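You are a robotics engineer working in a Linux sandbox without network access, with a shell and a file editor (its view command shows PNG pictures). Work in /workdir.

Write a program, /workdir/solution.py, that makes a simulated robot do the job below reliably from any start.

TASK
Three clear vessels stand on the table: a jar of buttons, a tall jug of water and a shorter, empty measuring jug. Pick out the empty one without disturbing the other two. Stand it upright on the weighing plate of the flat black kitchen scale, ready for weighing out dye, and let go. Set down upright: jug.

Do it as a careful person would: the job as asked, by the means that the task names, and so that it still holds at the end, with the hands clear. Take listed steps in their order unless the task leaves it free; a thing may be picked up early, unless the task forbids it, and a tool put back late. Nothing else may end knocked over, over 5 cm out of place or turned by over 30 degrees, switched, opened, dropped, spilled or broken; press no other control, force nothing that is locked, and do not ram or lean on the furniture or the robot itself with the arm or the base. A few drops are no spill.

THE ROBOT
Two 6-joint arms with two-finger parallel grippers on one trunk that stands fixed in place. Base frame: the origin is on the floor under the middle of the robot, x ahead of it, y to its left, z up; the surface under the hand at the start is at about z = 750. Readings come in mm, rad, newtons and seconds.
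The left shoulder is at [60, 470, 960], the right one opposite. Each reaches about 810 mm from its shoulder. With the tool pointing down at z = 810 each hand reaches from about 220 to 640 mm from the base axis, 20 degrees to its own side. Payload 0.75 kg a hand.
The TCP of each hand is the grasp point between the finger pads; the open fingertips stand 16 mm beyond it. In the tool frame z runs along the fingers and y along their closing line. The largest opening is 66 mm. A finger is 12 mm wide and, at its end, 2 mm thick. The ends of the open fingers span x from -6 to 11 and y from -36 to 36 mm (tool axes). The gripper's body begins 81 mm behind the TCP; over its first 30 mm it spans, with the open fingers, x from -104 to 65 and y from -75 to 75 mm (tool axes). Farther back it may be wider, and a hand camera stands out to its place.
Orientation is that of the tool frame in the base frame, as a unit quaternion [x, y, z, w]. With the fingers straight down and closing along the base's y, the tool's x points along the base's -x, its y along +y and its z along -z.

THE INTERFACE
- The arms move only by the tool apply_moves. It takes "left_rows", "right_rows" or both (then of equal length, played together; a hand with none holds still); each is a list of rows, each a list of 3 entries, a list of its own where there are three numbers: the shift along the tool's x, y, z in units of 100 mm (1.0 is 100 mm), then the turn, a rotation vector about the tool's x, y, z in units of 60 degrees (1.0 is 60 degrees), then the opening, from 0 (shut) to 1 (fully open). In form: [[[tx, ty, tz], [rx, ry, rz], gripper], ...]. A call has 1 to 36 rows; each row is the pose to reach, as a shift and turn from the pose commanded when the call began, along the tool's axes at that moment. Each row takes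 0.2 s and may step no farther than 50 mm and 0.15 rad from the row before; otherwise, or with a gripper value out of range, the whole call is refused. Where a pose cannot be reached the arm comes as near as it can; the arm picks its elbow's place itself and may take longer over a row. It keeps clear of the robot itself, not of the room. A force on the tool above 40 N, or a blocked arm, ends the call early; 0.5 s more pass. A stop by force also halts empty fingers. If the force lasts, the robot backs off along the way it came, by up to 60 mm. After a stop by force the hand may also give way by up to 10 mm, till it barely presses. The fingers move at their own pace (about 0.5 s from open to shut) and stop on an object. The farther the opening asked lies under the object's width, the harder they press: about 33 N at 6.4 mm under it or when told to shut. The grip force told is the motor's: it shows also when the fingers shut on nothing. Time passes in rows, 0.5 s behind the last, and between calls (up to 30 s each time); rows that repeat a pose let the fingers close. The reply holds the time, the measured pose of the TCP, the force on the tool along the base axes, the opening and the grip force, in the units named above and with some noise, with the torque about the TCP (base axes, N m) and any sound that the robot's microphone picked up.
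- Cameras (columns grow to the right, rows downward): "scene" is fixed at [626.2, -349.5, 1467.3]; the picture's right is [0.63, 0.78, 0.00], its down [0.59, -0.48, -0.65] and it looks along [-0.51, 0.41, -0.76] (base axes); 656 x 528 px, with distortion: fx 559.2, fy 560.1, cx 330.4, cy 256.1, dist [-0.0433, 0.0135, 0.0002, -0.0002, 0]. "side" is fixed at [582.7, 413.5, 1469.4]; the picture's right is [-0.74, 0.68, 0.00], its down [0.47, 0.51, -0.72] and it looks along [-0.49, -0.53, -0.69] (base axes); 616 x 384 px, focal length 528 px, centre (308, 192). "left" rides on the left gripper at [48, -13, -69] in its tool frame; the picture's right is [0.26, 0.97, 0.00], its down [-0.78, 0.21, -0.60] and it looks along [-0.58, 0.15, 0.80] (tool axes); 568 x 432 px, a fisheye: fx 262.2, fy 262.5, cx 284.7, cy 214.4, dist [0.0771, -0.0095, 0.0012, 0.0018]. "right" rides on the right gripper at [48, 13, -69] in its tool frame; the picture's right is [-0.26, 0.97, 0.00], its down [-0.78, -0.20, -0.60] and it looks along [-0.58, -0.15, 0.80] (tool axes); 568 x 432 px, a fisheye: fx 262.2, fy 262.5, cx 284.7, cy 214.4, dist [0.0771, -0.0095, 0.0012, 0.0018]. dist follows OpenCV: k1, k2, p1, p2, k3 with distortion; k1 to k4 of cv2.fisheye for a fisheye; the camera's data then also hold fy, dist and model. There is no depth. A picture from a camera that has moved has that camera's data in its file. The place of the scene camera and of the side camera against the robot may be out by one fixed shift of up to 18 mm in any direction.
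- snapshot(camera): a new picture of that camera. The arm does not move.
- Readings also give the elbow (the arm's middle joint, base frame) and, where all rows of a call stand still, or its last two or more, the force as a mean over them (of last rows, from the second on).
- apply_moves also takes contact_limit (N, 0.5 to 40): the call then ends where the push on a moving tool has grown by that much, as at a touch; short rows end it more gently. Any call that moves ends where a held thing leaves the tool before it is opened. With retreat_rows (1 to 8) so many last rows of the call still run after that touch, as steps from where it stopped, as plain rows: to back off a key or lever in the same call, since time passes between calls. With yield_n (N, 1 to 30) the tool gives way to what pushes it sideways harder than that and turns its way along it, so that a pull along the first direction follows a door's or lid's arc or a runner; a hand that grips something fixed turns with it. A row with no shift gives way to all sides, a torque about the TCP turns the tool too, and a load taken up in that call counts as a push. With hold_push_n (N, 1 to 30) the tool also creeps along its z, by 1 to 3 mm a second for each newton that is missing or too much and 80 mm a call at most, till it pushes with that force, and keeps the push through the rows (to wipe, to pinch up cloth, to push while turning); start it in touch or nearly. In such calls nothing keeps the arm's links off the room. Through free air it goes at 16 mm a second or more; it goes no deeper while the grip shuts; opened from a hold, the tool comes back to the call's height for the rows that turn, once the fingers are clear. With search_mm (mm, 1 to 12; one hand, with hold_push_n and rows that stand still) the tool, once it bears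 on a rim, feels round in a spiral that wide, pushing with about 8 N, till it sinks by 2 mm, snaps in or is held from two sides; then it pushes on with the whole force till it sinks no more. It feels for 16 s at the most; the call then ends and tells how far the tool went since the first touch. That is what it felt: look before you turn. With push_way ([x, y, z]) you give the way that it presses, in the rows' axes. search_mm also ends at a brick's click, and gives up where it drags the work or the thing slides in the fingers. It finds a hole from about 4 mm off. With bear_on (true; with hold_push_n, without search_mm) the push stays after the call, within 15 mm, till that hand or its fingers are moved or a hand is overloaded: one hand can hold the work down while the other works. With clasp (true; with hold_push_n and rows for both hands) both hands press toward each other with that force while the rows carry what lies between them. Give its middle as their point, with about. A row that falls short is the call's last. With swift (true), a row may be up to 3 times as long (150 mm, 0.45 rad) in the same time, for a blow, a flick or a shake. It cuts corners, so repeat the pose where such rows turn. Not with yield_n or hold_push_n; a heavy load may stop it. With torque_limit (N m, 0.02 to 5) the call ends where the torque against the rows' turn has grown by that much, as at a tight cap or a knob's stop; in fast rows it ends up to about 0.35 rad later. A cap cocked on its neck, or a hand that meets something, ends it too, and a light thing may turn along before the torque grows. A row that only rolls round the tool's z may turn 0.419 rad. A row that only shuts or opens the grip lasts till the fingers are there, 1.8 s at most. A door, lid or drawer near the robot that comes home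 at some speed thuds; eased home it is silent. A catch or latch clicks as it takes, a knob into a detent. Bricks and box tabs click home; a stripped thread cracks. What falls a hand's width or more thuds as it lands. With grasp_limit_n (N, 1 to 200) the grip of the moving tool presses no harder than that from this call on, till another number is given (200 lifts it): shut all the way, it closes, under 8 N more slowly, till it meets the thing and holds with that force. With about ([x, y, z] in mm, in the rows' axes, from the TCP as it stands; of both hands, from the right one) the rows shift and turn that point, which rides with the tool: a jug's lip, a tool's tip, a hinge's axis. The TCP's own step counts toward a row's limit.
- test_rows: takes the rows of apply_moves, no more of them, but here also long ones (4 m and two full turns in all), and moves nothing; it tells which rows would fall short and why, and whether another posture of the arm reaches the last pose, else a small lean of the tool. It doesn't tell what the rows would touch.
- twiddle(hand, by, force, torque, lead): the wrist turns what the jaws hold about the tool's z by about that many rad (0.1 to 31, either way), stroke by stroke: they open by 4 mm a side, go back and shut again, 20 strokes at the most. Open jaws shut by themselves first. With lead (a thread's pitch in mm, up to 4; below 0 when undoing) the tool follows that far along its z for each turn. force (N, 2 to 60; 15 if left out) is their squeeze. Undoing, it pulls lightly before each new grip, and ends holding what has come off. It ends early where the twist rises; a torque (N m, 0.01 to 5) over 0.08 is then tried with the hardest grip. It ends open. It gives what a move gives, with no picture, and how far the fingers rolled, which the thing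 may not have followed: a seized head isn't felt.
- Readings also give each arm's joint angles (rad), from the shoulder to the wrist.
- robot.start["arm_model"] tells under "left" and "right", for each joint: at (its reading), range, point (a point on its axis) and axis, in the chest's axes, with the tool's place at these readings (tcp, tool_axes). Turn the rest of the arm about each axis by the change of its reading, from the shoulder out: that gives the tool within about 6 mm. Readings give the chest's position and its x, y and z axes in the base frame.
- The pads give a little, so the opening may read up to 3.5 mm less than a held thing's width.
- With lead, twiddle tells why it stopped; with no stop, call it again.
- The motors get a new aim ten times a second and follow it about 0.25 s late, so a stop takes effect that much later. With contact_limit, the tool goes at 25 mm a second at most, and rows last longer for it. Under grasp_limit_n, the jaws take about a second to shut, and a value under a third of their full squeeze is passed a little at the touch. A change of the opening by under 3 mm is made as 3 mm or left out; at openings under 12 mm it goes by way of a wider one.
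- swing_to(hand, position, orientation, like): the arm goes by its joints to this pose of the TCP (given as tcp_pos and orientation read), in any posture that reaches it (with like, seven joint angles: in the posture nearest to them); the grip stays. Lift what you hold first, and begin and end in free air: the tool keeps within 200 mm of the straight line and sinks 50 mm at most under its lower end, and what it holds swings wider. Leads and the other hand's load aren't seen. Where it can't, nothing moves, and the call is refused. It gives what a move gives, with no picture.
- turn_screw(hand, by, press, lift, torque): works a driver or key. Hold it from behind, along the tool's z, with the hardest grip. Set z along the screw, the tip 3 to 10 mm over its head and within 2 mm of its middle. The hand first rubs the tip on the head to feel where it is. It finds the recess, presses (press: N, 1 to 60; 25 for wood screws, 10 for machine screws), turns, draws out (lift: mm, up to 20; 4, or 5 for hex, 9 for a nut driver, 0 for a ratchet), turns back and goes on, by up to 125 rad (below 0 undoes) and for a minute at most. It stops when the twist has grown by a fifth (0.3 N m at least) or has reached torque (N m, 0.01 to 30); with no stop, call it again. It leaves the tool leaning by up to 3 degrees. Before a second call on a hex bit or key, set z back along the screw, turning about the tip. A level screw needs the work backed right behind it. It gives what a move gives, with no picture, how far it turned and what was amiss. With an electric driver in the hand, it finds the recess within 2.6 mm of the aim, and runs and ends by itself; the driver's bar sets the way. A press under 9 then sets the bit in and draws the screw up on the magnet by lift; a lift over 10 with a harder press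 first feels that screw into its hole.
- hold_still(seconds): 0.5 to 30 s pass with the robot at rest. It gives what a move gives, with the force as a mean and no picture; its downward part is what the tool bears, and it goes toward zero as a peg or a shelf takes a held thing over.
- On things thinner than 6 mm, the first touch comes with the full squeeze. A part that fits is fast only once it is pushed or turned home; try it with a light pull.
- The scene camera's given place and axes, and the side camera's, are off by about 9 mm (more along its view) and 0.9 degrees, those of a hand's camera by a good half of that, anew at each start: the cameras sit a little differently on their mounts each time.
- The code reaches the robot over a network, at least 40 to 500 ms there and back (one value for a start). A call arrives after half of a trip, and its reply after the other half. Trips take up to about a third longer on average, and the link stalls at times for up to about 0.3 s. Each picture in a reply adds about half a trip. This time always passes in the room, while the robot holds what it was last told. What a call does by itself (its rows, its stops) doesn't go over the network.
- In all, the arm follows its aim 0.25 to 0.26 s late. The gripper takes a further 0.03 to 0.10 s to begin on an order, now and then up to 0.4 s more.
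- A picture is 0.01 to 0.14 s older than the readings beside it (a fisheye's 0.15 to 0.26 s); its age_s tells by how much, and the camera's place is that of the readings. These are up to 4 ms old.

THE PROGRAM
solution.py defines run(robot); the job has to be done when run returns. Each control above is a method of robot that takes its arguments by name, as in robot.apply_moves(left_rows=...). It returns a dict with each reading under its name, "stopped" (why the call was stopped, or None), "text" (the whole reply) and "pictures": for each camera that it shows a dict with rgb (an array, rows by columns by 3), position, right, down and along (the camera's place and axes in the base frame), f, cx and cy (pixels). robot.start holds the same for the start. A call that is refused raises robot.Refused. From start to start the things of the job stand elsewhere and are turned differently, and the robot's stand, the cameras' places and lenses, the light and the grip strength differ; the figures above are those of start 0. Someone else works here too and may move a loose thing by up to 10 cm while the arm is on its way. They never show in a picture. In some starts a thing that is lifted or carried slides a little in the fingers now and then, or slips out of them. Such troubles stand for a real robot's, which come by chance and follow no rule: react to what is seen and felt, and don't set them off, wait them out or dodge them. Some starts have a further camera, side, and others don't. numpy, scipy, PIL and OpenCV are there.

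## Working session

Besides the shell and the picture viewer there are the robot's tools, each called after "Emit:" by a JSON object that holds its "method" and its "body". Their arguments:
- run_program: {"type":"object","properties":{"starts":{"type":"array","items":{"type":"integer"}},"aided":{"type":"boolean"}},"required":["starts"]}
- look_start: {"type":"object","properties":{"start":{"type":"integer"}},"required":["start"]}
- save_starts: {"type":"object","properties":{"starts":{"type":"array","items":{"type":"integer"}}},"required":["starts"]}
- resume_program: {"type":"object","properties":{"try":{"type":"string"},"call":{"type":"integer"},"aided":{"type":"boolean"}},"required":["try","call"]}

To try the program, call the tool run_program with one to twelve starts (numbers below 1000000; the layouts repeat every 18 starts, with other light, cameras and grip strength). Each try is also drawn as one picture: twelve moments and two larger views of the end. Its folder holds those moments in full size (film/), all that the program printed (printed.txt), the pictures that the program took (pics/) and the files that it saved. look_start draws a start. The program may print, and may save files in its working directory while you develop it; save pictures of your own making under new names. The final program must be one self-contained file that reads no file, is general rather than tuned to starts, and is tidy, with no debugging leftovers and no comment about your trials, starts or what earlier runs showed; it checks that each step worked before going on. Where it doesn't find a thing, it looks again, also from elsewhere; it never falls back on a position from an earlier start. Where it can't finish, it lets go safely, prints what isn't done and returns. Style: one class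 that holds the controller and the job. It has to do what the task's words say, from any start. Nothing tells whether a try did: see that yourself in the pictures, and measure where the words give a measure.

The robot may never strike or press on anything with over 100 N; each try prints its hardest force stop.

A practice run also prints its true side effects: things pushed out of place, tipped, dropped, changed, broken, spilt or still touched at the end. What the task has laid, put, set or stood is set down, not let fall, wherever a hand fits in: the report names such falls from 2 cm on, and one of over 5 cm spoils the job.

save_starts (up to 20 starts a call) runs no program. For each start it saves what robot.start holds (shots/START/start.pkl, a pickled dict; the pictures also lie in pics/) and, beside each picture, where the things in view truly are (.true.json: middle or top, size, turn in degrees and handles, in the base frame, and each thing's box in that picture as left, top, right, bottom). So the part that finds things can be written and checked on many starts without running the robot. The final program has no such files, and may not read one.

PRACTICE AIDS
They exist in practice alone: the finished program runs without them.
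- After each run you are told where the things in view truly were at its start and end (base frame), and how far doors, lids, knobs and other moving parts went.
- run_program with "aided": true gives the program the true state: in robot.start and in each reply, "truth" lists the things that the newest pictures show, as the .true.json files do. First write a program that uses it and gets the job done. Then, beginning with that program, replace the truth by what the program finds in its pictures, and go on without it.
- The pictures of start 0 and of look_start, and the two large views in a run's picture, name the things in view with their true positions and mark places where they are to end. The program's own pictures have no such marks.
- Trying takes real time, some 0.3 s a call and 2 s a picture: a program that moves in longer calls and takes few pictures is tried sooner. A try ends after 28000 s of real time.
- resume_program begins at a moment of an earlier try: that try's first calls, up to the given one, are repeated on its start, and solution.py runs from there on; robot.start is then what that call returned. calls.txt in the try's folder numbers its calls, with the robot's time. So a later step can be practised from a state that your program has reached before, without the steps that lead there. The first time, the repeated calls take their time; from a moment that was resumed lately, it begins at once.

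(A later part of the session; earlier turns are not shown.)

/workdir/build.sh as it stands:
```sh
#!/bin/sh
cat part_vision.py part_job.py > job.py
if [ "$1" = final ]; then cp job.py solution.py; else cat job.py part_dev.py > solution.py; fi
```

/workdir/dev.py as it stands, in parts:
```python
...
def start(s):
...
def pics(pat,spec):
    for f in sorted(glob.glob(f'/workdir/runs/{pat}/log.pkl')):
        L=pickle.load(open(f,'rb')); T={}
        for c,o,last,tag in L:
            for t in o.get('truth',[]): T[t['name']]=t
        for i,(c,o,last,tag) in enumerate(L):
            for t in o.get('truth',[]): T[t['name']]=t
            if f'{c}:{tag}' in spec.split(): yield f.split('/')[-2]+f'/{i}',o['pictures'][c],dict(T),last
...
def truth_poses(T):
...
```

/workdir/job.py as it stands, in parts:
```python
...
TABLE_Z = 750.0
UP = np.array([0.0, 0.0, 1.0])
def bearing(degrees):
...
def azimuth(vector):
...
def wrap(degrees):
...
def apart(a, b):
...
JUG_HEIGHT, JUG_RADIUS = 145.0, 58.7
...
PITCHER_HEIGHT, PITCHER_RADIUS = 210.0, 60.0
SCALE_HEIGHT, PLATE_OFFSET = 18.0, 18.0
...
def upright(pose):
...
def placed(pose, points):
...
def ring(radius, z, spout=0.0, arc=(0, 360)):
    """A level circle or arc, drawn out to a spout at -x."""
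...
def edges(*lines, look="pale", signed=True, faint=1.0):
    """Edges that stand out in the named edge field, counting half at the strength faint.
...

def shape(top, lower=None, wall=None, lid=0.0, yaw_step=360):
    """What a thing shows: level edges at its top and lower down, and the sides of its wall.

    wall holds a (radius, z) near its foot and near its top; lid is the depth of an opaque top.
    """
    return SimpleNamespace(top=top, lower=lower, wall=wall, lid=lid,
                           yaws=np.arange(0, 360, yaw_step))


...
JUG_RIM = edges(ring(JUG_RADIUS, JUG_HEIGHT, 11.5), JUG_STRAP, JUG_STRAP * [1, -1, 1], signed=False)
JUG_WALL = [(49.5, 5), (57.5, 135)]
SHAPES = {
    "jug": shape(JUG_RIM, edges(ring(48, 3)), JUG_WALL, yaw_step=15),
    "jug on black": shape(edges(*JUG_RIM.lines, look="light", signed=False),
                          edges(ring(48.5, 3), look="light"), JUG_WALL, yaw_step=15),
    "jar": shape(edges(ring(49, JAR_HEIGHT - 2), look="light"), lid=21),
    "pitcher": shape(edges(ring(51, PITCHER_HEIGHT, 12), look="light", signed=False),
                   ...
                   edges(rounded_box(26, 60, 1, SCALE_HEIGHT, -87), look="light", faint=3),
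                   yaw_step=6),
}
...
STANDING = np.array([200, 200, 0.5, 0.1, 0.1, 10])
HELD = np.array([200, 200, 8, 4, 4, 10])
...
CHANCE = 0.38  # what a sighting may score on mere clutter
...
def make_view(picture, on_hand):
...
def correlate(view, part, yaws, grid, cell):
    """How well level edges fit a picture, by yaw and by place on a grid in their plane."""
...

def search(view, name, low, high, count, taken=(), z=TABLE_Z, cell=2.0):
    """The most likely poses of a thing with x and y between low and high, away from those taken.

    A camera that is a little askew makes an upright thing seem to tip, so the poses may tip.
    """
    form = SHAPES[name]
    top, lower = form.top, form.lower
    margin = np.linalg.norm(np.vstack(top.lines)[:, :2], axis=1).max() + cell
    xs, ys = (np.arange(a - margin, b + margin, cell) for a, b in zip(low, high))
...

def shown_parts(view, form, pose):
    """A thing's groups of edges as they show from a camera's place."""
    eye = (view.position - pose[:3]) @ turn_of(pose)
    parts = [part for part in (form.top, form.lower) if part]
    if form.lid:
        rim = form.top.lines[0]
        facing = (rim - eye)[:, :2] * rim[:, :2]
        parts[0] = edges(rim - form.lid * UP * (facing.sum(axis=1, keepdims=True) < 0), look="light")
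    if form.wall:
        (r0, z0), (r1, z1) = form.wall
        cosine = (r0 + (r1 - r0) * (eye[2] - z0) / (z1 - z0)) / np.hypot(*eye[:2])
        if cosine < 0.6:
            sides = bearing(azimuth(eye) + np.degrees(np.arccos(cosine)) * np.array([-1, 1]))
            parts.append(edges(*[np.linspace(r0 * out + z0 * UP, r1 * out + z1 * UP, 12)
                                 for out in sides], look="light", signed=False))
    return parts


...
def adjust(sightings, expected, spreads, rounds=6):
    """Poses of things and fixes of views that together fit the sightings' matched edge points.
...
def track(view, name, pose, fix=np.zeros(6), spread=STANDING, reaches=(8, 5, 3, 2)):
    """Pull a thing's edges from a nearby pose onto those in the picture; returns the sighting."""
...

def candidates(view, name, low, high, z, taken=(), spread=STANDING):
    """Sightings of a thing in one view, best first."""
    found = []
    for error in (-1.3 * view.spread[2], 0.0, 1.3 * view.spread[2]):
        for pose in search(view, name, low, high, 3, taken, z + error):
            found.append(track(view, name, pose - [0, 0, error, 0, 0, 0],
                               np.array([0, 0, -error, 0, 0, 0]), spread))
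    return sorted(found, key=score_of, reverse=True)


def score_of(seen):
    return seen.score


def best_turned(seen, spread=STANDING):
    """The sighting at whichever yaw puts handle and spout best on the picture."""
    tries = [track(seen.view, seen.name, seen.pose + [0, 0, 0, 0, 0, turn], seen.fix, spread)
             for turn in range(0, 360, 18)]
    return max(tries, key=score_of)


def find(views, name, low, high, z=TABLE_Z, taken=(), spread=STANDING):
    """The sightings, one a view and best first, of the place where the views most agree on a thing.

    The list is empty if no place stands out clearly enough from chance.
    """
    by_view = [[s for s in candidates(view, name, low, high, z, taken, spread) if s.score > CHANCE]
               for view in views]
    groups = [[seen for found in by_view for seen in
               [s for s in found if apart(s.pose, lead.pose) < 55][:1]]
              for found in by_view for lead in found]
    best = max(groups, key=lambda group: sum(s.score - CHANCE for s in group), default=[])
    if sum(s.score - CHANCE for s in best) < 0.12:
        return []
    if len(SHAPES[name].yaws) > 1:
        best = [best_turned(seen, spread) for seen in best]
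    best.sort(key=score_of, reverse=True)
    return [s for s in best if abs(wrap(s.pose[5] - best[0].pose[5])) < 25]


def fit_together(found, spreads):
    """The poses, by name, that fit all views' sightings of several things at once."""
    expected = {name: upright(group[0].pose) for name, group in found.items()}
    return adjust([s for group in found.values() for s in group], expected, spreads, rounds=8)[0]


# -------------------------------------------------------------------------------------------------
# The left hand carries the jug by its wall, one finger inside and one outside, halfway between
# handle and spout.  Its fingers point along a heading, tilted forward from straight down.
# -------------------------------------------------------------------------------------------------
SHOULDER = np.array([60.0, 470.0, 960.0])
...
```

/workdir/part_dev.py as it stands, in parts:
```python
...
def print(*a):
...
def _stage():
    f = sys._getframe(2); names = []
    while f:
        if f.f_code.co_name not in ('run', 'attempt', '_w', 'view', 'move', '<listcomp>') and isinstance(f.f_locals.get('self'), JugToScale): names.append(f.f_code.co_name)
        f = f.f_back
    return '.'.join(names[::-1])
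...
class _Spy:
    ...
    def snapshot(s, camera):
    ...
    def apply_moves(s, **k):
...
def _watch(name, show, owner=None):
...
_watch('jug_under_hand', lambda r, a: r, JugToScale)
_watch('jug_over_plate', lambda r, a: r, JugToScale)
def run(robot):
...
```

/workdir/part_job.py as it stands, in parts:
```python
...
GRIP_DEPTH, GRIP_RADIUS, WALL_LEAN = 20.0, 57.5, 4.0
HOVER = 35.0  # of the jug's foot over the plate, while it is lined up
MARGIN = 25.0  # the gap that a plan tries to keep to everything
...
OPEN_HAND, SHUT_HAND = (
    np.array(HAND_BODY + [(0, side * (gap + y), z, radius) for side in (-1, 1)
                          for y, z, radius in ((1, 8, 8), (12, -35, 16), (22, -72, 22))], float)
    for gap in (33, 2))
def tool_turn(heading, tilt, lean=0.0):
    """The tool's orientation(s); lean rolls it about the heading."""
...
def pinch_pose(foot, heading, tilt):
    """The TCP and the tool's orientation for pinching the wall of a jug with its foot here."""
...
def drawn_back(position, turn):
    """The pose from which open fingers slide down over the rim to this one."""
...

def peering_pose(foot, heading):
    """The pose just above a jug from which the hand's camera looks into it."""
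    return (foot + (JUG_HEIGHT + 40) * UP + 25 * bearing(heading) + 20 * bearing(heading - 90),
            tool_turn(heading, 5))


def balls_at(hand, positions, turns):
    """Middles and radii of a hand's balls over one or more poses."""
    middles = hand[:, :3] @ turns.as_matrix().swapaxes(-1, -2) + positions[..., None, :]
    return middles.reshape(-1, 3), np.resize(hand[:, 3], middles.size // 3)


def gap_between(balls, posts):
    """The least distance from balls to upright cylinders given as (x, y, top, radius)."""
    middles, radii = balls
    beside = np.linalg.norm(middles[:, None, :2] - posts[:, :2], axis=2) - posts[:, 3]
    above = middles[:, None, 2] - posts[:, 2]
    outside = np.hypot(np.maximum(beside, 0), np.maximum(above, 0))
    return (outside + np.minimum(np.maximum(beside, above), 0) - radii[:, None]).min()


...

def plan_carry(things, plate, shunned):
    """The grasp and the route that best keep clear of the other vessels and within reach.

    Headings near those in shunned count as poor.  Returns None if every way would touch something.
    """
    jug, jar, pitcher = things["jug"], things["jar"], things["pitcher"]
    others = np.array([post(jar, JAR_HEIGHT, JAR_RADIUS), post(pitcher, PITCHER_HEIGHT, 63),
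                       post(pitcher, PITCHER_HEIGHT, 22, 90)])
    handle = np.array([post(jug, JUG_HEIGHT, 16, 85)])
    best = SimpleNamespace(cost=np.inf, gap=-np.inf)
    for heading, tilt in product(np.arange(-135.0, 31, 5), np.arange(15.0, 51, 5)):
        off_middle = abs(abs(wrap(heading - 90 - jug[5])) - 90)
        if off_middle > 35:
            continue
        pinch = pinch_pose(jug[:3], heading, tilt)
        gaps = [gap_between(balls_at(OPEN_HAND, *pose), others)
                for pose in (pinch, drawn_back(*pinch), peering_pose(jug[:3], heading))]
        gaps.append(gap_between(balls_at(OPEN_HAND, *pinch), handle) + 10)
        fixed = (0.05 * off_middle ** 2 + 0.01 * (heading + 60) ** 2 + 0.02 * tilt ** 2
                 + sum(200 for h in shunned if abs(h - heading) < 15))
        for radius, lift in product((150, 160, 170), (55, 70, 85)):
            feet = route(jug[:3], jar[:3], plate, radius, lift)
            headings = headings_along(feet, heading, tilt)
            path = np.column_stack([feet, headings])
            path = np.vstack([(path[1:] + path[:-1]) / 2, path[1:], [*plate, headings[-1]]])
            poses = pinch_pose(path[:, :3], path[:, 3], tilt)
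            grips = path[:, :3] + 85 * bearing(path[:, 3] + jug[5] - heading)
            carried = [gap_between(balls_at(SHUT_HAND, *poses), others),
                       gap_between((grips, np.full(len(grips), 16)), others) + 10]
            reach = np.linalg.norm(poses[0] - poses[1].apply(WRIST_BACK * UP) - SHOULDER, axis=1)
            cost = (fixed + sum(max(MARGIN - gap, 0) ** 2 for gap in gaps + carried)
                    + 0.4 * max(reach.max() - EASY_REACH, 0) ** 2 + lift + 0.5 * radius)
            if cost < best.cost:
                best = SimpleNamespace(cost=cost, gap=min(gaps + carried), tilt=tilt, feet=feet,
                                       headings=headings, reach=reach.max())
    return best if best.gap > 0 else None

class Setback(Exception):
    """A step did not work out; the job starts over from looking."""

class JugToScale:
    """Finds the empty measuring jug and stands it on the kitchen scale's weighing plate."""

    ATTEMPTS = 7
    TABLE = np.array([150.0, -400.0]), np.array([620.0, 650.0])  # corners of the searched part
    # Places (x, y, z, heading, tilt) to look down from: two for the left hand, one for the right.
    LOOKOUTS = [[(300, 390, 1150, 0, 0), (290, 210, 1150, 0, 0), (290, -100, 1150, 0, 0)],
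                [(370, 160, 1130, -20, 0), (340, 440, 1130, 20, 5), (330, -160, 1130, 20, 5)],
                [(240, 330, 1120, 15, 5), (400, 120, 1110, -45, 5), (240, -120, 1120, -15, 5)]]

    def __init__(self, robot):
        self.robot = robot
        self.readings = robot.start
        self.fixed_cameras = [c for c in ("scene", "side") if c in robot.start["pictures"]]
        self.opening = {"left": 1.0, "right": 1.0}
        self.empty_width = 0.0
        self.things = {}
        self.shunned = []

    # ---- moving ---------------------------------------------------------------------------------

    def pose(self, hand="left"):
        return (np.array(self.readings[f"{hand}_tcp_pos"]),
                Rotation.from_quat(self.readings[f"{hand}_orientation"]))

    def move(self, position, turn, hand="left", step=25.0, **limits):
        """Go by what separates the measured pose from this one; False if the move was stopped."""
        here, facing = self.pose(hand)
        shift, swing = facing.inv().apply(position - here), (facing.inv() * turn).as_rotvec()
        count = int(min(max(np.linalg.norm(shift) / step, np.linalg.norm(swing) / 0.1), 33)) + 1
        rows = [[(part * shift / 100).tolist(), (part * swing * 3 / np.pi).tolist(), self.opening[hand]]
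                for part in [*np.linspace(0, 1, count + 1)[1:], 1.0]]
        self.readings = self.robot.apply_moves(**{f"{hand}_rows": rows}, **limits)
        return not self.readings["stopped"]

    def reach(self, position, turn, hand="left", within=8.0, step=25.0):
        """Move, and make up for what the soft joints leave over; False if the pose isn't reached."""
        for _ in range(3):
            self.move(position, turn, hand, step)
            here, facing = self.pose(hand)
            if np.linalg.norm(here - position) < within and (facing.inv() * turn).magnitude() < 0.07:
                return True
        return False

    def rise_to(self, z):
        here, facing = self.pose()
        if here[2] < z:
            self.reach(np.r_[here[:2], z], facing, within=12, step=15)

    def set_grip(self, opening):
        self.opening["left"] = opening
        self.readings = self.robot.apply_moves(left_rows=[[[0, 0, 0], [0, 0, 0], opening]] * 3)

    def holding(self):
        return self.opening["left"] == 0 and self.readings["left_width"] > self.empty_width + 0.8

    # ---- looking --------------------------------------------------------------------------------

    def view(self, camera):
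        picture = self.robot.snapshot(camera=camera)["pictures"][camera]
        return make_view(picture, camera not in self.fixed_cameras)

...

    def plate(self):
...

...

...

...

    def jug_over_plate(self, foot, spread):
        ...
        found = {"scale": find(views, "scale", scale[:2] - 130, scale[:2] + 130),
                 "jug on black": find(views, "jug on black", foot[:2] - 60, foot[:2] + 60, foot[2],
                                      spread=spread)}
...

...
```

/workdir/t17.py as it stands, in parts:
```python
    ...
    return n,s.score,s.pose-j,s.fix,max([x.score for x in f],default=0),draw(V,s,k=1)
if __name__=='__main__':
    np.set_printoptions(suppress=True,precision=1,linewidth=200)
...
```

View /workdir/v/a.png

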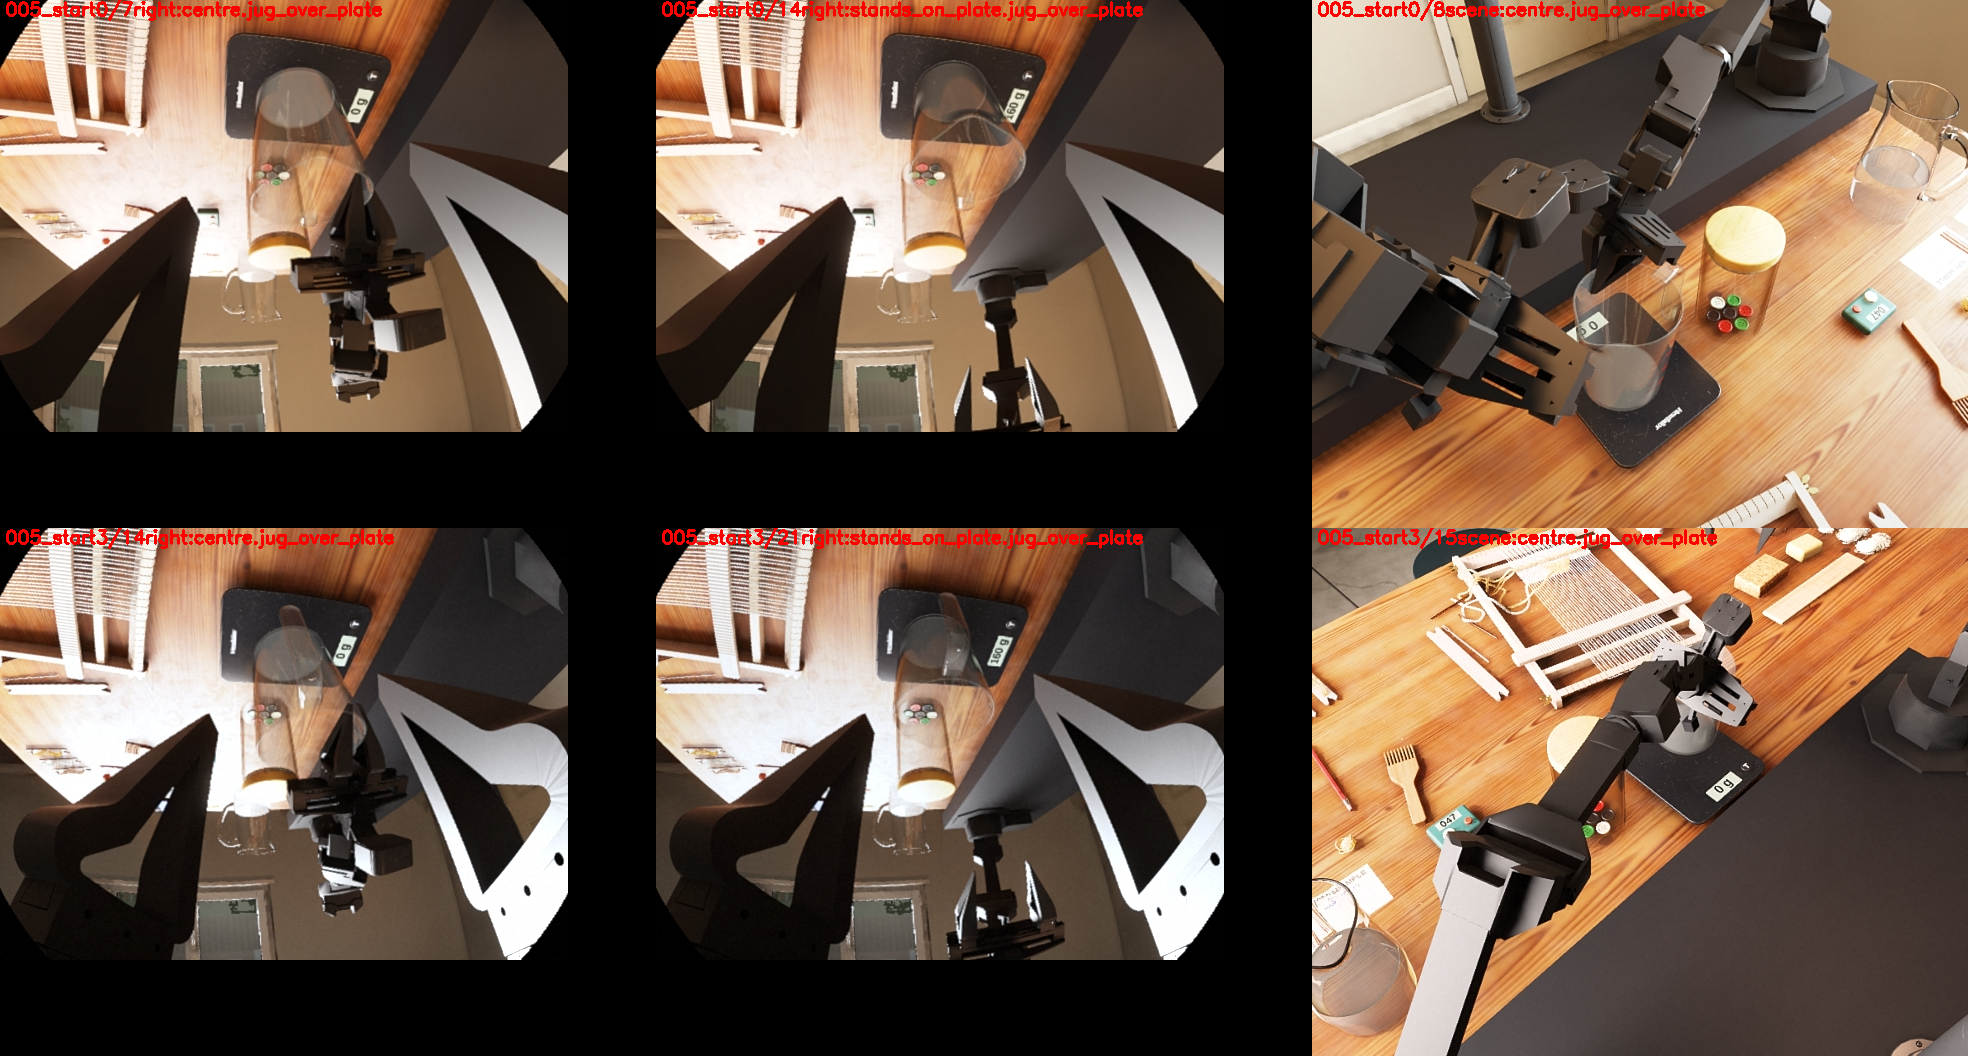

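```bash
cd /workdir && cp part_vision.py part_vision_v1.py && cp part_job.py part_job_v1.py && python - <<'E'
s=open('part_vision.py').read()
def rep(a,b):
    global s
    assert s.count(a)==1,(a,s.count(a)); s=s.replace(a,b)
rep('''def shape(top, lower=None, wall=None, lid=0.0, yaw_step=360):
    """What a thing shows: level edges at its top and lower down, and the sides of its wall.

    wall holds a (radius, z) near its foot and near its top; lid is the depth of an opaque top.
    """
    return SimpleNamespace(top=top, lower=lower, wall=wall, lid=lid,
                           yaws=np.arange(0, 360, yaw_step))
''','''def shape(top, lower=None, wall=None, lid=0.0, yaw_step=360, cell=2.0, levels=(-1.3, 0, 1.3)):
    """What a thing shows: level edges at its top and lower down, and the sides of its wall.

    wall holds a (radius, z) near its foot and near its top; lid is the depth of an opaque top.
    It is sought at every yaw_step, on a grid of this cell, and with the camera's height taken to
    be off by each of levels times its usual error.
    """
    return SimpleNamespace(top=top, lower=lower, wall=wall, lid=lid, yaw_step=yaw_step, cell=cell,
                           levels=np.array(levels))
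''')
rep('''                          edges(ring(48.5, 3), look="light"), JUG_WALL, yaw_step=15),
''','''                          edges(ring(48.5, 3), look="light"), JUG_WALL, yaw_step=15,
                          levels=(-2.6, -1.3, 0, 1.3, 2.6)),
    "jug's rim": shape(edges(JUG_RIM.lines[0], signed=False), yaw_step=15, cell=1.5,
                       levels=np.linspace(-2.5, 2.5, 7)),
''')
rep('''                   yaw_step=6),''','''                   yaw_step=6, cell=4.0, levels=[0]),''')
a=s.index('def search('); b=s.index('def shown_parts')
s=s[:a]+'''def steps_within(span, step):
    return step * np.arange(-(span // step), span // step + 1)


def search(view, name, near, within, taken=()):
    """The three likeliest poses of a thing within (x, y, yaw) of a pose, away from those taken.

    A camera that is a little askew makes an upright thing seem to tip, so the poses may tip.
    """
    form = SHAPES[name]
    top, lower, cell = form.top, form.lower, form.cell
    margin = np.linalg.norm(np.vstack(top.lines)[:, :2], axis=1).max() + 2 * cell
    xs, ys = (near[k] + steps_within(within[k] + margin, cell) for k in (0, 1))
    yaws = near[5] + steps_within(within[2], form.yaw_step)
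    grid = np.dstack([*np.meshgrid(xs, ys, indexing="ij"), np.full((len(xs), len(ys)), near[2])])
    scores = correlate(view, top, yaws, grid, cell)
    below = correlate(view, lower, yaws, grid, cell) if lower else 0 * scores
    rise = top.lines[0][0, 2] - (lower or top).lines[0][0, 2]
    slack = int(rise * np.radians(2.8 * view.spread[3]) / cell)
    window = np.ones((2 * slack + 1,) * 2, np.uint8)
    scores += 0.6 * np.array([cv2.dilate(level, window) for level in below])
    free = np.all(np.abs(grid[..., :2] - near[:2]) <= within[:2], axis=2)
    for pose in taken:
        free &= np.linalg.norm(grid[..., :2] - pose[:2], axis=2) > 90
    scores[:, ~free] = -1
    poses, close = [], int(20 / cell)
    for _ in range(3):
        k, i, j = np.unravel_index(scores.argmax(), scores.shape)
        around = below[k % len(below), i - slack:i + slack + 1, j - slack:j + slack + 1]
        dx, dy = (np.array(np.unravel_index(around.argmax(), around.shape)) - slack) * cell
        tip = np.degrees(np.array([dy, -dx]) / max(rise, 1))
        poses.append(np.array([xs[i] + dx, ys[j] + dy, near[2], *tip, yaws[k]]))
        block = scores[:, i - close:i + close, j - close:j + close]
        block[np.abs(wrap(yaws[:len(block)] - yaws[k])) < 50] = -1
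        block *= 0.85
    return poses


'''+s[b:]
a=s.index('def candidates(')
s=s[:a]+'''def score_of(seen):
    return seen.score


def evidence(sightings):
    return sum(seen.score - CHANCE for seen in sightings)


def candidates(view, name, near, within, taken, spread):
    """Sightings of a thing in one view that are better than chance, best first."""
    found = []
    for level in SHAPES[name].levels:
        error = level * view.spread * [0, 0, 1, 0, 0, 0]
        found += [track(view, name, pose - error, -error, spread)
                  for pose in search(view, name, near + error, within, taken)]
    return sorted((seen for seen in found if seen.score > CHANCE), key=score_of, reverse=True)


def best_turned(seen, span, spread):
    """The sighting at whichever yaw puts handle and spout best on the picture."""
    return max((track(seen.view, seen.name, seen.pose + [0, 0, 0, 0, 0, turn], seen.fix, spread)
                for turn in steps_within(span, 18)), key=score_of)


def find(views, name, near, within, taken=(), spread=STANDING):
    """The sightings, one a view and best first, of the place where the views most agree on a thing.

    The list is empty if no place stands out clearly enough from chance.
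    """
    by_view = [candidates(view, name, near, within, taken, spread) for view in views]
    groups = [[seen for found in by_view for seen in
               [s for s in found if apart(s.pose, lead.pose) < 55][:1]]
              for found in by_view for lead in found]
    best = max(groups, key=evidence, default=[])
    if evidence(best) < 0.12:
        return []
    if SHAPES[name].wall:
        best = [best_turned(seen, within[2], spread) for seen in best]
    best.sort(key=score_of, reverse=True)
    return [s for s in best if abs(wrap(s.pose[5] - best[0].pose[5])) < 25]


def fit_together(found, spreads):
    """The poses that fit all views' sightings of several things at once, keyed like found."""
    names = {key: group[0].name for key, group in found.items()}
    poses, _ = adjust([seen for group in found.values() for seen in group],
                      {names[key]: upright(found[key][0].pose) for key in found},
                      {names[key]: spreads.get(key, STANDING) for key in found}, rounds=8)
    return {key: poses[name] for key, name in names.items()}
'''
open('part_vision.py','w').write(s)

s=open('part_job.py').read()
a=s.index('def peering_pose'); b=s.index('def balls_at'); s=s[:a]+s[b:]
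rep('''        gaps = [gap_between(balls_at(OPEN_HAND, *pose), others)
                for pose in (pinch, drawn_back(*pinch), peering_pose(jug[:3], heading))]
        gaps.append(gap_between(balls_at(OPEN_HAND, *pinch), handle) + 10)
''','''        gaps = [gap_between(balls_at(OPEN_HAND, *drawn_back(*pinch)), others),
                gap_between(balls_at(OPEN_HAND, *pinch), others),
                gap_between(balls_at(OPEN_HAND, *pinch), handle) + 10]
''')
rep('''                       gap_between((grips, np.full(len(grips), 16)), others) + 10]''',
'''                       gap_between((path[:, :3], JUG_RADIUS), others) + 10,
                       gap_between((grips, 16), others) + 10]''')
rep('''    return (outside + np.minimum(np.maximum(beside, above), 0) - radii[:, None]).min()''',
'''    return ((outside + np.minimum(np.maximum(beside, above), 0)).min(axis=1) - radii).min()''')
rep('HOVER = 35.0','HOVER = 45.0')
rep('''def plan_carry(things, plate, shunned):''','''def plate_of(scale):
    """The pose of the middle of a scale's weighing plate."""
    return np.r_[placed(scale, np.array([PLATE_OFFSET, 0, SCALE_HEIGHT])), scale[3:]]


def plan_carry(things, shunned):''')
rep('''    others = np.array(''','''    plate = plate_of(things["scale"])[:3]
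    others = np.array(''')
a=s.index('class JugToScale')
s=s[:a]+'''class JugToScale:
    """Finds the empty measuring jug and stands it on the kitchen scale's weighing plate."""

    ATTEMPTS = 7
    TABLE = np.array([385.0, 125.0, TABLE_Z, 0, 0, 0]), (235, 525, 180)  # the part that is searched
    # Places (x, y, z, heading, tilt) to look down from: two for the left hand, one for the right.
    LOOKOUTS = [[(300, 390, 1150, 0, 0), (290, 210, 1150, 0, 0), (290, -100, 1150, 0, 0)],
                [(370, 160, 1130, -20, 0), (340, 440, 1130, 20, 5), (330, -160, 1130, 20, 5)],
                [(240, 330, 1120, 15, 5), (400, 120, 1110, -45, 5), (240, -120, 1120, -15, 5)]]
    WELL_ON = 18.0  # from the plate's middle; up to here the jug's whole foot is on the plate

    def __init__(self, robot):
        self.robot = robot
        self.readings = robot.start
        self.fixed_cameras = [c for c in ("scene", "side") if c in robot.start["pictures"]]
        self.opening = {"left": 1.0, "right": 1.0}
        self.empty_width = 0.0
        self.things = {}  # poses by name, as last seen
        self.shunned = []  # headings at which a pinch has failed
        self.missed = None  # where the jug was last thought to be, and not seen from close by
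        self.grip = None  # the held jug's foot and its handle's direction, in the tool's axes

    # ---- moving ---------------------------------------------------------------------------------

    def pose(self, hand="left"):
        return (np.array(self.readings[f"{hand}_tcp_pos"]),
                Rotation.from_quat(self.readings[f"{hand}_orientation"]))

    def move(self, position, turn, hand="left", step=25.0, **limits):
        """Go by what separates the measured pose from this one; False if the move was stopped."""
        here, facing = self.pose(hand)
        shift, swing = facing.inv().apply(position - here), (facing.inv() * turn).as_rotvec()
        count = int(min(max(np.linalg.norm(shift) / step, np.linalg.norm(swing) / 0.1), 33)) + 1
        rows = [[(part * shift / 100).tolist(), (part * swing * 3 / np.pi).tolist(), self.opening[hand]]
                for part in [*np.linspace(0, 1, count + 1)[1:], 1.0]]
        self.readings = self.robot.apply_moves(**{f"{hand}_rows": rows}, **limits)
        return not self.readings["stopped"]

    def reach(self, position, turn, hand="left", within=8.0, step=25.0):
        """Move, and make up for what the soft joints leave over; False if the pose isn't reached."""
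        for _ in range(3):
            self.move(position, turn, hand, step)
            here, facing = self.pose(hand)
            if np.linalg.norm(here - position) < within and (facing.inv() * turn).magnitude() < 0.07:
                return True
        return False

    def rise_to(self, z):
        here, facing = self.pose()
        if here[2] < z:
            self.reach(np.r_[here[:2], z], facing, within=12, step=15)

    def set_grip(self, opening):
        self.opening["left"] = opening
        self.readings = self.robot.apply_moves(left_rows=[[[0, 0, 0], [0, 0, 0], opening]] * 3)

    def holding(self):
        return self.opening["left"] == 0 and self.readings["left_width"] > self.empty_width + 0.8

    def check_hold(self):
        if not self.holding():
            raise Setback("the jug slipped out of the fingers")

    def held_jug(self):
        """The pose of the held jug, by the arm's readings."""
        here, facing = self.pose()
        foot, handle = facing.apply(self.grip)
        return np.r_[here + foot, 0, 0, azimuth(handle)]

    # ---- looking --------------------------------------------------------------------------------

    def view(self, camera):
        picture = self.robot.snapshot(camera=camera)["pictures"][camera]
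        return make_view(picture, camera not in self.fixed_cameras)

    def view_from(self, hand, x, y, z, heading, tilt):
        self.reach(np.array([x, y, z], float), tool_turn(heading, tilt), hand, within=25)
        return self.view(hand)

    def recognise(self, views):
        """The sightings of the scale and of the three vessels, by name."""
        found = {"scale": find(views, "scale", *self.TABLE), "jug": find(views, "jug", *self.TABLE)}
        if found["scale"]:
            top = found["scale"][0].pose * [1, 1, 0, 0, 0, 0] + [0, 0, TABLE_Z + SCALE_HEIGHT, 0, 0, 0]
            found["jug"] = max(found["jug"], find(views, "jug on black", top, (90, 90, 180)),
                               key=evidence)
        for name in ("jar", "pitcher"):
            taken = [group[0].pose for other, group in found.items() if group and other != "scale"]
            found[name] = find(views, name, *self.TABLE, taken=taken)
        return found

    def survey(self):
        """Find the scale and the three vessels, from further places as long as one is missing."""
        views = []
        for *left, right in self.LOOKOUTS:
            views += [self.view_from("left", *place) for place in left]
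            views.append(self.view("right") if self.things else self.view_from("right", *right))
            views += [self.view(camera) for camera in self.fixed_cameras]
            found = self.recognise(views)
            if all(found.values()):
                self.things = fit_together(found, {})
                return
        raise Setback("not seen standing: " + ", ".join(n for n in found if not found[n]))

    def watch_scale(self):
        """Set the right hand's camera where it sees the plate from the side."""
        plate = plate_of(self.things["scale"])[:3]
        self.reach(plate + [55, -150, 290], tool_turn(115, 22), "right", within=20)

    def jug_under_hand(self):
        """The jug's pose in the left hand's own reckoning; None unless it stands still close below."""
        jug = self.things["jug"]
        found = find([self.view("left")], "jug's rim", jug, (30, 30, 15))
        if not found:
            return None
        seen = track(self.view("left"), found[0].name, found[0].pose, found[0].fix)
        if seen.score < 0.85 * found[0].score or apart(seen.pose, found[0].pose) > 6:
            return None
        from_camera = self.pose()[0] - seen.view.position
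        error = placed(seen.fix, from_camera) - from_camera
        return np.r_[seen.pose[:3] - error * [1, 1, 0.5], jug[3:]]

    def held_jug_and_plate(self):
        """The poses of the held jug and of the plate, from the same pictures; None if unseen."""
        views = [self.view(camera) for camera in ("right", *self.fixed_cameras)]
        found = {"scale": find(views, "scale", self.things["scale"], (130, 130, 30)),
                 "jug": find(views, "jug on black", self.held_jug(), (55, 55, 18), spread=HELD)}
        if not all(found.values()):
            return None
        poses = fit_together(found, {"jug": HELD})
        return poses["jug"], plate_of(poses["scale"])

    # ---- the job --------------------------------------------------------------------------------

    def approach(self):
        """Come close over the jug's rim and make sure that it is still there; returns the plan."""
        jug, plan = self.things["jug"], plan_carry(self.things, self.shunned)
        if plan is None:
            raise Setback("the jug can't be taken without touching another vessel")
        position, turn = drawn_back(*pinch_pose(jug[:3], plan.headings[0], plan.tilt))
        if not (self.reach(position + 110 * UP, turn, within=20)
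                and self.reach(position, turn, within=12, step=20)):
            self.shunned.append(plan.headings[0])
            raise Setback("the hand did not get over the rim")
        seen = self.jug_under_hand()
        if seen is not None:
            self.things["jug"] = seen
            plan.feet[0, :2] = seen[:2]
        elif self.missed is None or apart(self.missed, jug) > 15:
            self.missed = jug
            raise Setback("the jug is not seen where it stood")
        return plan

    def pinch(self, plan):
        """Slide the open fingers down over the rim and shut them on the wall."""
        jug = self.things["jug"]
        position, turn = pinch_pose(jug[:3], plan.headings[0], plan.tilt)
        self.shunned.append(plan.headings[0])
        self.move(position, turn, step=8, contact_limit=15)
        if self.pose()[0][2] > position[2] + 20 or not self.reach(position, turn, within=6, step=8):
            raise Setback("the fingers did not get down over the rim")
        self.set_grip(0.0)
        if not self.holding():
            raise Setback("the fingers shut on nothing")
        self.shunned.pop()
        self.grip = turn.inv().apply([jug[:3] - self.pose()[0], bearing(jug[5])])

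    def carry(self, plan):
        """Follow the route; if the arm can't, take the jug back to where it came from."""
        poses = [pinch_pose(*stop, plan.tilt) for stop in zip(plan.feet, plan.headings)]
        for index, pose in enumerate(poses):
            arrived = self.reach(*pose, within=14, step=15)
            self.check_hold()
            if not arrived:
                for passed in poses[:index][::-1]:
                    self.reach(*passed, within=14, step=15)
                self.shunned.append(plan.headings[0])
                raise Setback("the arm could not follow the route")

    def centre(self):
        """Hold the jug level over the plate's middle; returns how high it hangs over the plate."""
        for looks_left in range(3, -1, -1):
            seen = self.held_jug_and_plate()
            if seen is None:
                break
            jug, plate = seen
            if not looks_left or (apart(jug, plate) < 7 and np.hypot(*jug[3:5]) < 3.5):
                return jug[2] - plate[2]
            here, facing = self.pose()
            level = Rotation.from_rotvec([-jug[3], -jug[4], 0], degrees=True)
            self.reach(plate[:3] + HOVER * UP + level.apply(here - jug[:3]), level * facing,
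                       within=5, step=10)
            self.check_hold()
        return self.held_jug()[2] - plate_of(self.things["scale"])[2]

    def set_down(self, height):
        """Lower the jug, about this high over what is below it, till the hand stops sinking.

        Friction in the joints also holds the hand up for a while, so a halt counts early only once
        the hand has been sinking and is near the expected height.
        """
        touch, lag, sinking = self.pose()[0][2] - height, 0.0, False
        while self.holding():
            here, facing = self.pose()
            if here[2] < touch - 40:
                raise Setback("the jug did not come to stand")
            if lag > (10 if sinking and here[2] < touch + 20 else 45):
                self.move(here + lag * UP, facing)
                return
            step = 12 if here[2] > touch + 25 else 6
            self.move(here - step * UP, facing, step=4)
            sunk = here[2] - self.pose()[0][2]
            sinking, lag = (True, 0.0) if sunk > 0.6 * step else (sinking, lag + step - sunk)

    def withdraw(self):
        """Open the fingers and take the hand up and away from whatever it is at."""
        self.set_grip(1.0)
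        here, facing = self.pose()
        if here[2] < TABLE_Z + PITCHER_HEIGHT:
            self.rise_to(here[2] + 22)
            self.reach(self.pose()[0] - facing.apply(45 * UP), facing, within=12, step=12)
        self.rise_to(TABLE_Z + PITCHER_HEIGHT + 60)

    def jug_is_on_plate(self):
        jug, plate = self.things["jug"], plate_of(self.things["scale"])
        return apart(jug, plate) < self.WELL_ON

    def move_jug(self):
        self.watch_scale()
        plan = self.approach()
        self.pinch(plan)
        self.carry(plan)
        self.set_down(self.centre())

    def run(self):
        self.set_grip(0.0)
        self.empty_width = self.readings["left_width"]
        self.set_grip(1.0)
        for attempts_left in range(self.ATTEMPTS, -1, -1):
            try:
                self.survey()
                if self.jug_is_on_plate():
                    print("Done: the empty jug stands on the weighing plate.")
                    return
                if attempts_left:
                    self.move_jug()
            except Setback as setback:
                print(f"Setback: {setback}.")
                if self.holding():
                    self.set_down(self.held_jug()[2] - TABLE_Z)
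            self.withdraw()
        print("Not done: the empty jug is not seen standing on the weighing plate.")


def run(robot):
    JugToScale(robot).run()
'''
rep('''            if here[2] < touch - 40:
                raise Setback("the jug did not come to stand")
            if lag > (10 if sinking and here[2] < touch + 20 else 45):''','''            if lag > (10 if sinking and here[2] < touch + 20 else 45) or here[2] < touch - 40:''')
open('part_job.py','w').write(s)

s=open('part_dev.py').read()
rep("_watch('jug_over_plate', lambda r, a: r, JugToScale)","_watch('held_jug_and_plate', lambda r, a: r and f'off {(r[0]-r[1])[:3]} tip {r[0][3:5]}', JugToScale)")
rep("('run', 'attempt',","('run', 'move_jug',")
open('part_dev.py','w').write(s)
E
./build.sh
cat > t18.py <<'E'
from dev import *
import job as V,time,sys
from multiprocessing import Pool
cv2.setNumThreads(1)
np.set_printoptions(suppress=True,precision=1,linewidth=200)
def groups(pat,pref):
    for f in sorted(glob.glob(f'/workdir/runs/{pat}/log.pkl')):
        L=pickle.load(open(f,'rb')); T={}; cur=[]
        for c,o,last,tag in L:
            for t in o.get('truth',[]): T[t['name']]=t
        for i,(c,o,last,tag) in enumerate(L+[(None,{},None,'')]):
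            new=cur and (not tag.startswith(pref) or (c in('left','right') and cur[-1][0] in('scene','side')))
            if new: yield f.split('/')[-2]+f'/{i-len(cur)}',cur,dict(T); cur=[]
            for t in o.get('truth',[]): T[t['name']]=t
            if tag.startswith(pref): cur.append((c,o['pictures'][c],last))
def show(g,views): return ' | '.join(f'v{[id(v) for v in views].index(id(s.view))} {s.score:.2f}' for s in g)
def sv(a):
    n,cur,T=a; t=time.process_time()
    views=[V.make_view(p,c in('left','right')) for c,p,l in cur]
    J=V.JugToScale.__new__(V.JugToScale); f=J.recognise(views); P=truth_poses(T)
    if not all(f.values()): return n+' MISSING '+str([k for k in f if not f[k]])
    th=V.fit_together(f,{})
    return f'{n} {time.process_time()-t:.0f}s '+'  '.join(f'{f[k][0].name} {V.evidence(f[k]):.2f} {(th[k]-P[k])[:2].round()} {V.wrap(th[k][5]-P[k][5]):.0f}' for k in f)
def held(a):
    n,cur,T=a; t=time.process_time()
    views=[V.make_view(p,c in('left','right')) for c,p,l in cur]; P=truth_poses(T)
    f={'scale':V.find(views,'scale',P['scale'],(130,130,30)),'jug':V.find(views,'jug on black',P['jug']+[5,5,-6,0,0,4],(55,55,18),spread=V.HELD)}
    if not all(f.values()): return n+' MISSING '+str([k for k in f if not f[k]])
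    th=V.fit_together(f,{'jug':V.HELD}); c=V.placed(th['jug'],72*V.UP)-72*V.UP
    return f"{n} {time.process_time()-t:.0f}s scale {show(f['scale'],views)} jug {show(f['jug'],views)} err {c-th['scale'][:3]-(P['jug']-P['scale'])[:3]} tilt {np.hypot(*th['jug'][3:5]):.1f}/{T['dye jug']['tilt']}"
if __name__=='__main__':
    fn,pat,pref=sys.argv[1:4]; G=list(groups(pat,pref))
    if len(sys.argv)>4: G=G[eval(sys.argv[4])]
    for r in Pool(2).imap(globals()[fn],G): print(r,flush=True)
E
python t18.py sv '005_*' survey 'slice(0,10,2)'; python t18.py sv '004_*' survey; python t18.py held '005_*' centre
```

```text
005_start0/0 18s scale 0.74 [ 9. 27.] -0  jug 0.84 [10. 11.] -3  jar 1.84 [ 7. 12.] 6  pitcher 0.72 [14. 14.] -1
005_start15/7 17s scale 1.28 [-15. -12.] -1  jug 0.38 [-6. -7.] -4  jar 1.81 [-8. -5.] -0  pitcher 0.43 [-2. -5.] -6
005_start15/21 17s scale 1.28 [-14. -14.] -1  jug 0.63 [-6. -9.] -3  jar 1.89 [-7. -7.] 1  pitcher 0.47 [-3. -4.] 1
005_start15/35 17s scale 1.28 [-16. -16.] -1  jug 0.62 [ -8. -11.] -4  jar 1.81 [ -9. -10.] 2  pitcher 0.62 [-4. -8.] -9
005_start3/0 17s scale 0.50 [-2. -3.] -0  jug 0.82 [1. 0.] 3  jar 1.99 [2. 1.] -5  pitcher 0.75 [3. 2.] -0
004_start10/0 7s scale 0.58 [ 12. -10.] 1  jug 0.66 [ 3. -5.] 3  jar 0.55 [10. -4.] -6  pitcher 0.18 [-0. -1.] -3
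004_start10/2 MISSING ['jar', 'pitcher']
004_start11/0 7s scale 0.22 [ 5. -4.] 0  jug 0.53 [-3. -3.] -0  jar 1.00 [-3. -0.] -7  pitcher 0.31 [-2. -4.] -35
004_start11/2 MISSING ['jug']
004_start12/0 7s scale 0.36 [ 6. -8.] 0  jug 0.62 [ 0. -7.] 1  jar 0.77 [ 2. -4.] -9  pitcher 0.39 [ 0. -8.] -10
004_start12/2 7s scale 0.22 [ -1. -55.] -0  jug 0.23 [ -2. -50.] -1  jar 0.60 [  5. -47.] -12  pitcher 0.29 [ -2. -48.] -13
004_start2/0 7s scale 0.32 [ 4. -3.] 2  jug 0.81 [1. 2.] 3  jar 0.77 [7. 3.] -1  pitcher 0.22 [-5.  8.] -7
004_start2/2 MISSING ['pitcher']
004_start3/0 7s scale 0.31 [ -3. -13.] 0  jug 0.63 [-3. -9.] 2  jar 0.76 [-0. -8.] -2  pitcher 0.18 [ -2. -10.] -5
004_start3/2 6s scale 0.22 [  1. -13.] -1  jug 0.26 [ 6. -8.] -0  jar 0.53 [12. -6.] -8  pitcher 0.20 [11. -5.] -125
004_start4/0 7s scale 0.47 [14. 12.] 0  jug 0.47 [6. 6.] -1  jar 0.86 [8. 7.] 7  pitcher 0.17 [4. 6.] -0
004_start4/2 MISSING ['pitcher']
004_start5/0 7s scale 0.53 [ -0. -17.] 0  jug 0.39 [-3. -9.] 2  jar 0.66 [-2. -9.] 15  pitcher 0.37 [-4. -9.] -4
004_start5/2 MISSING ['scale', 'pitcher']
004_start6/0 7s scale 0.48 [ 6. -9.] 0  jug 0.35 [ 5. -5.] -1  jar 0.83 [ 6. -5.] -4  pitcher 0.16 [ 5. -4.] -4
004_start6/2 MISSING ['jug', 'pitcher']
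004_start8/0 7s scale 0.46 [  3. -10.] 0  jug 0.80 [ 2. -7.] -0  jar 0.47 [ 4. -6.] -10  pitcher 0.27 [ 1. -1.] -95
004_start8/2 MISSING ['jug', 'pitcher']
004_start9/0 7s scale 0.29 [ -4. -17.] -0  jug 0.53 [ -4. -11.] 1  jar 0.79 [-2. -9.] -2  pitcher 0.42 [ -2. -13.] -4
004_start9/2 MISSING ['pitcher']
005_start0/7 2s scale v0 0.65 | v1 0.53 | v2 0.42 jug v1 0.63 | v2 0.53 err [3.5 2.1 1.5] tilt 6.9/7
005_start0/10 2s scale v0 0.66 | v1 0.52 | v2 0.39 jug v1 0.63 | v0 0.59 | v2 0.50 err [ 4.8 -2.   4.8] tilt 6.4/7
005_start3/14 2s scale v0 0.50 | v1 0.41 jug v0 0.58 | v2 0.50 err [6.7 3.2 5.6] tilt 3.2/4
005_start3/17 2s scale v0 0.54 | v1 0.42 jug v0 0.54 | v2 0.49 err [  3.1 -11.7   5.8] tilt 2.8/4
```

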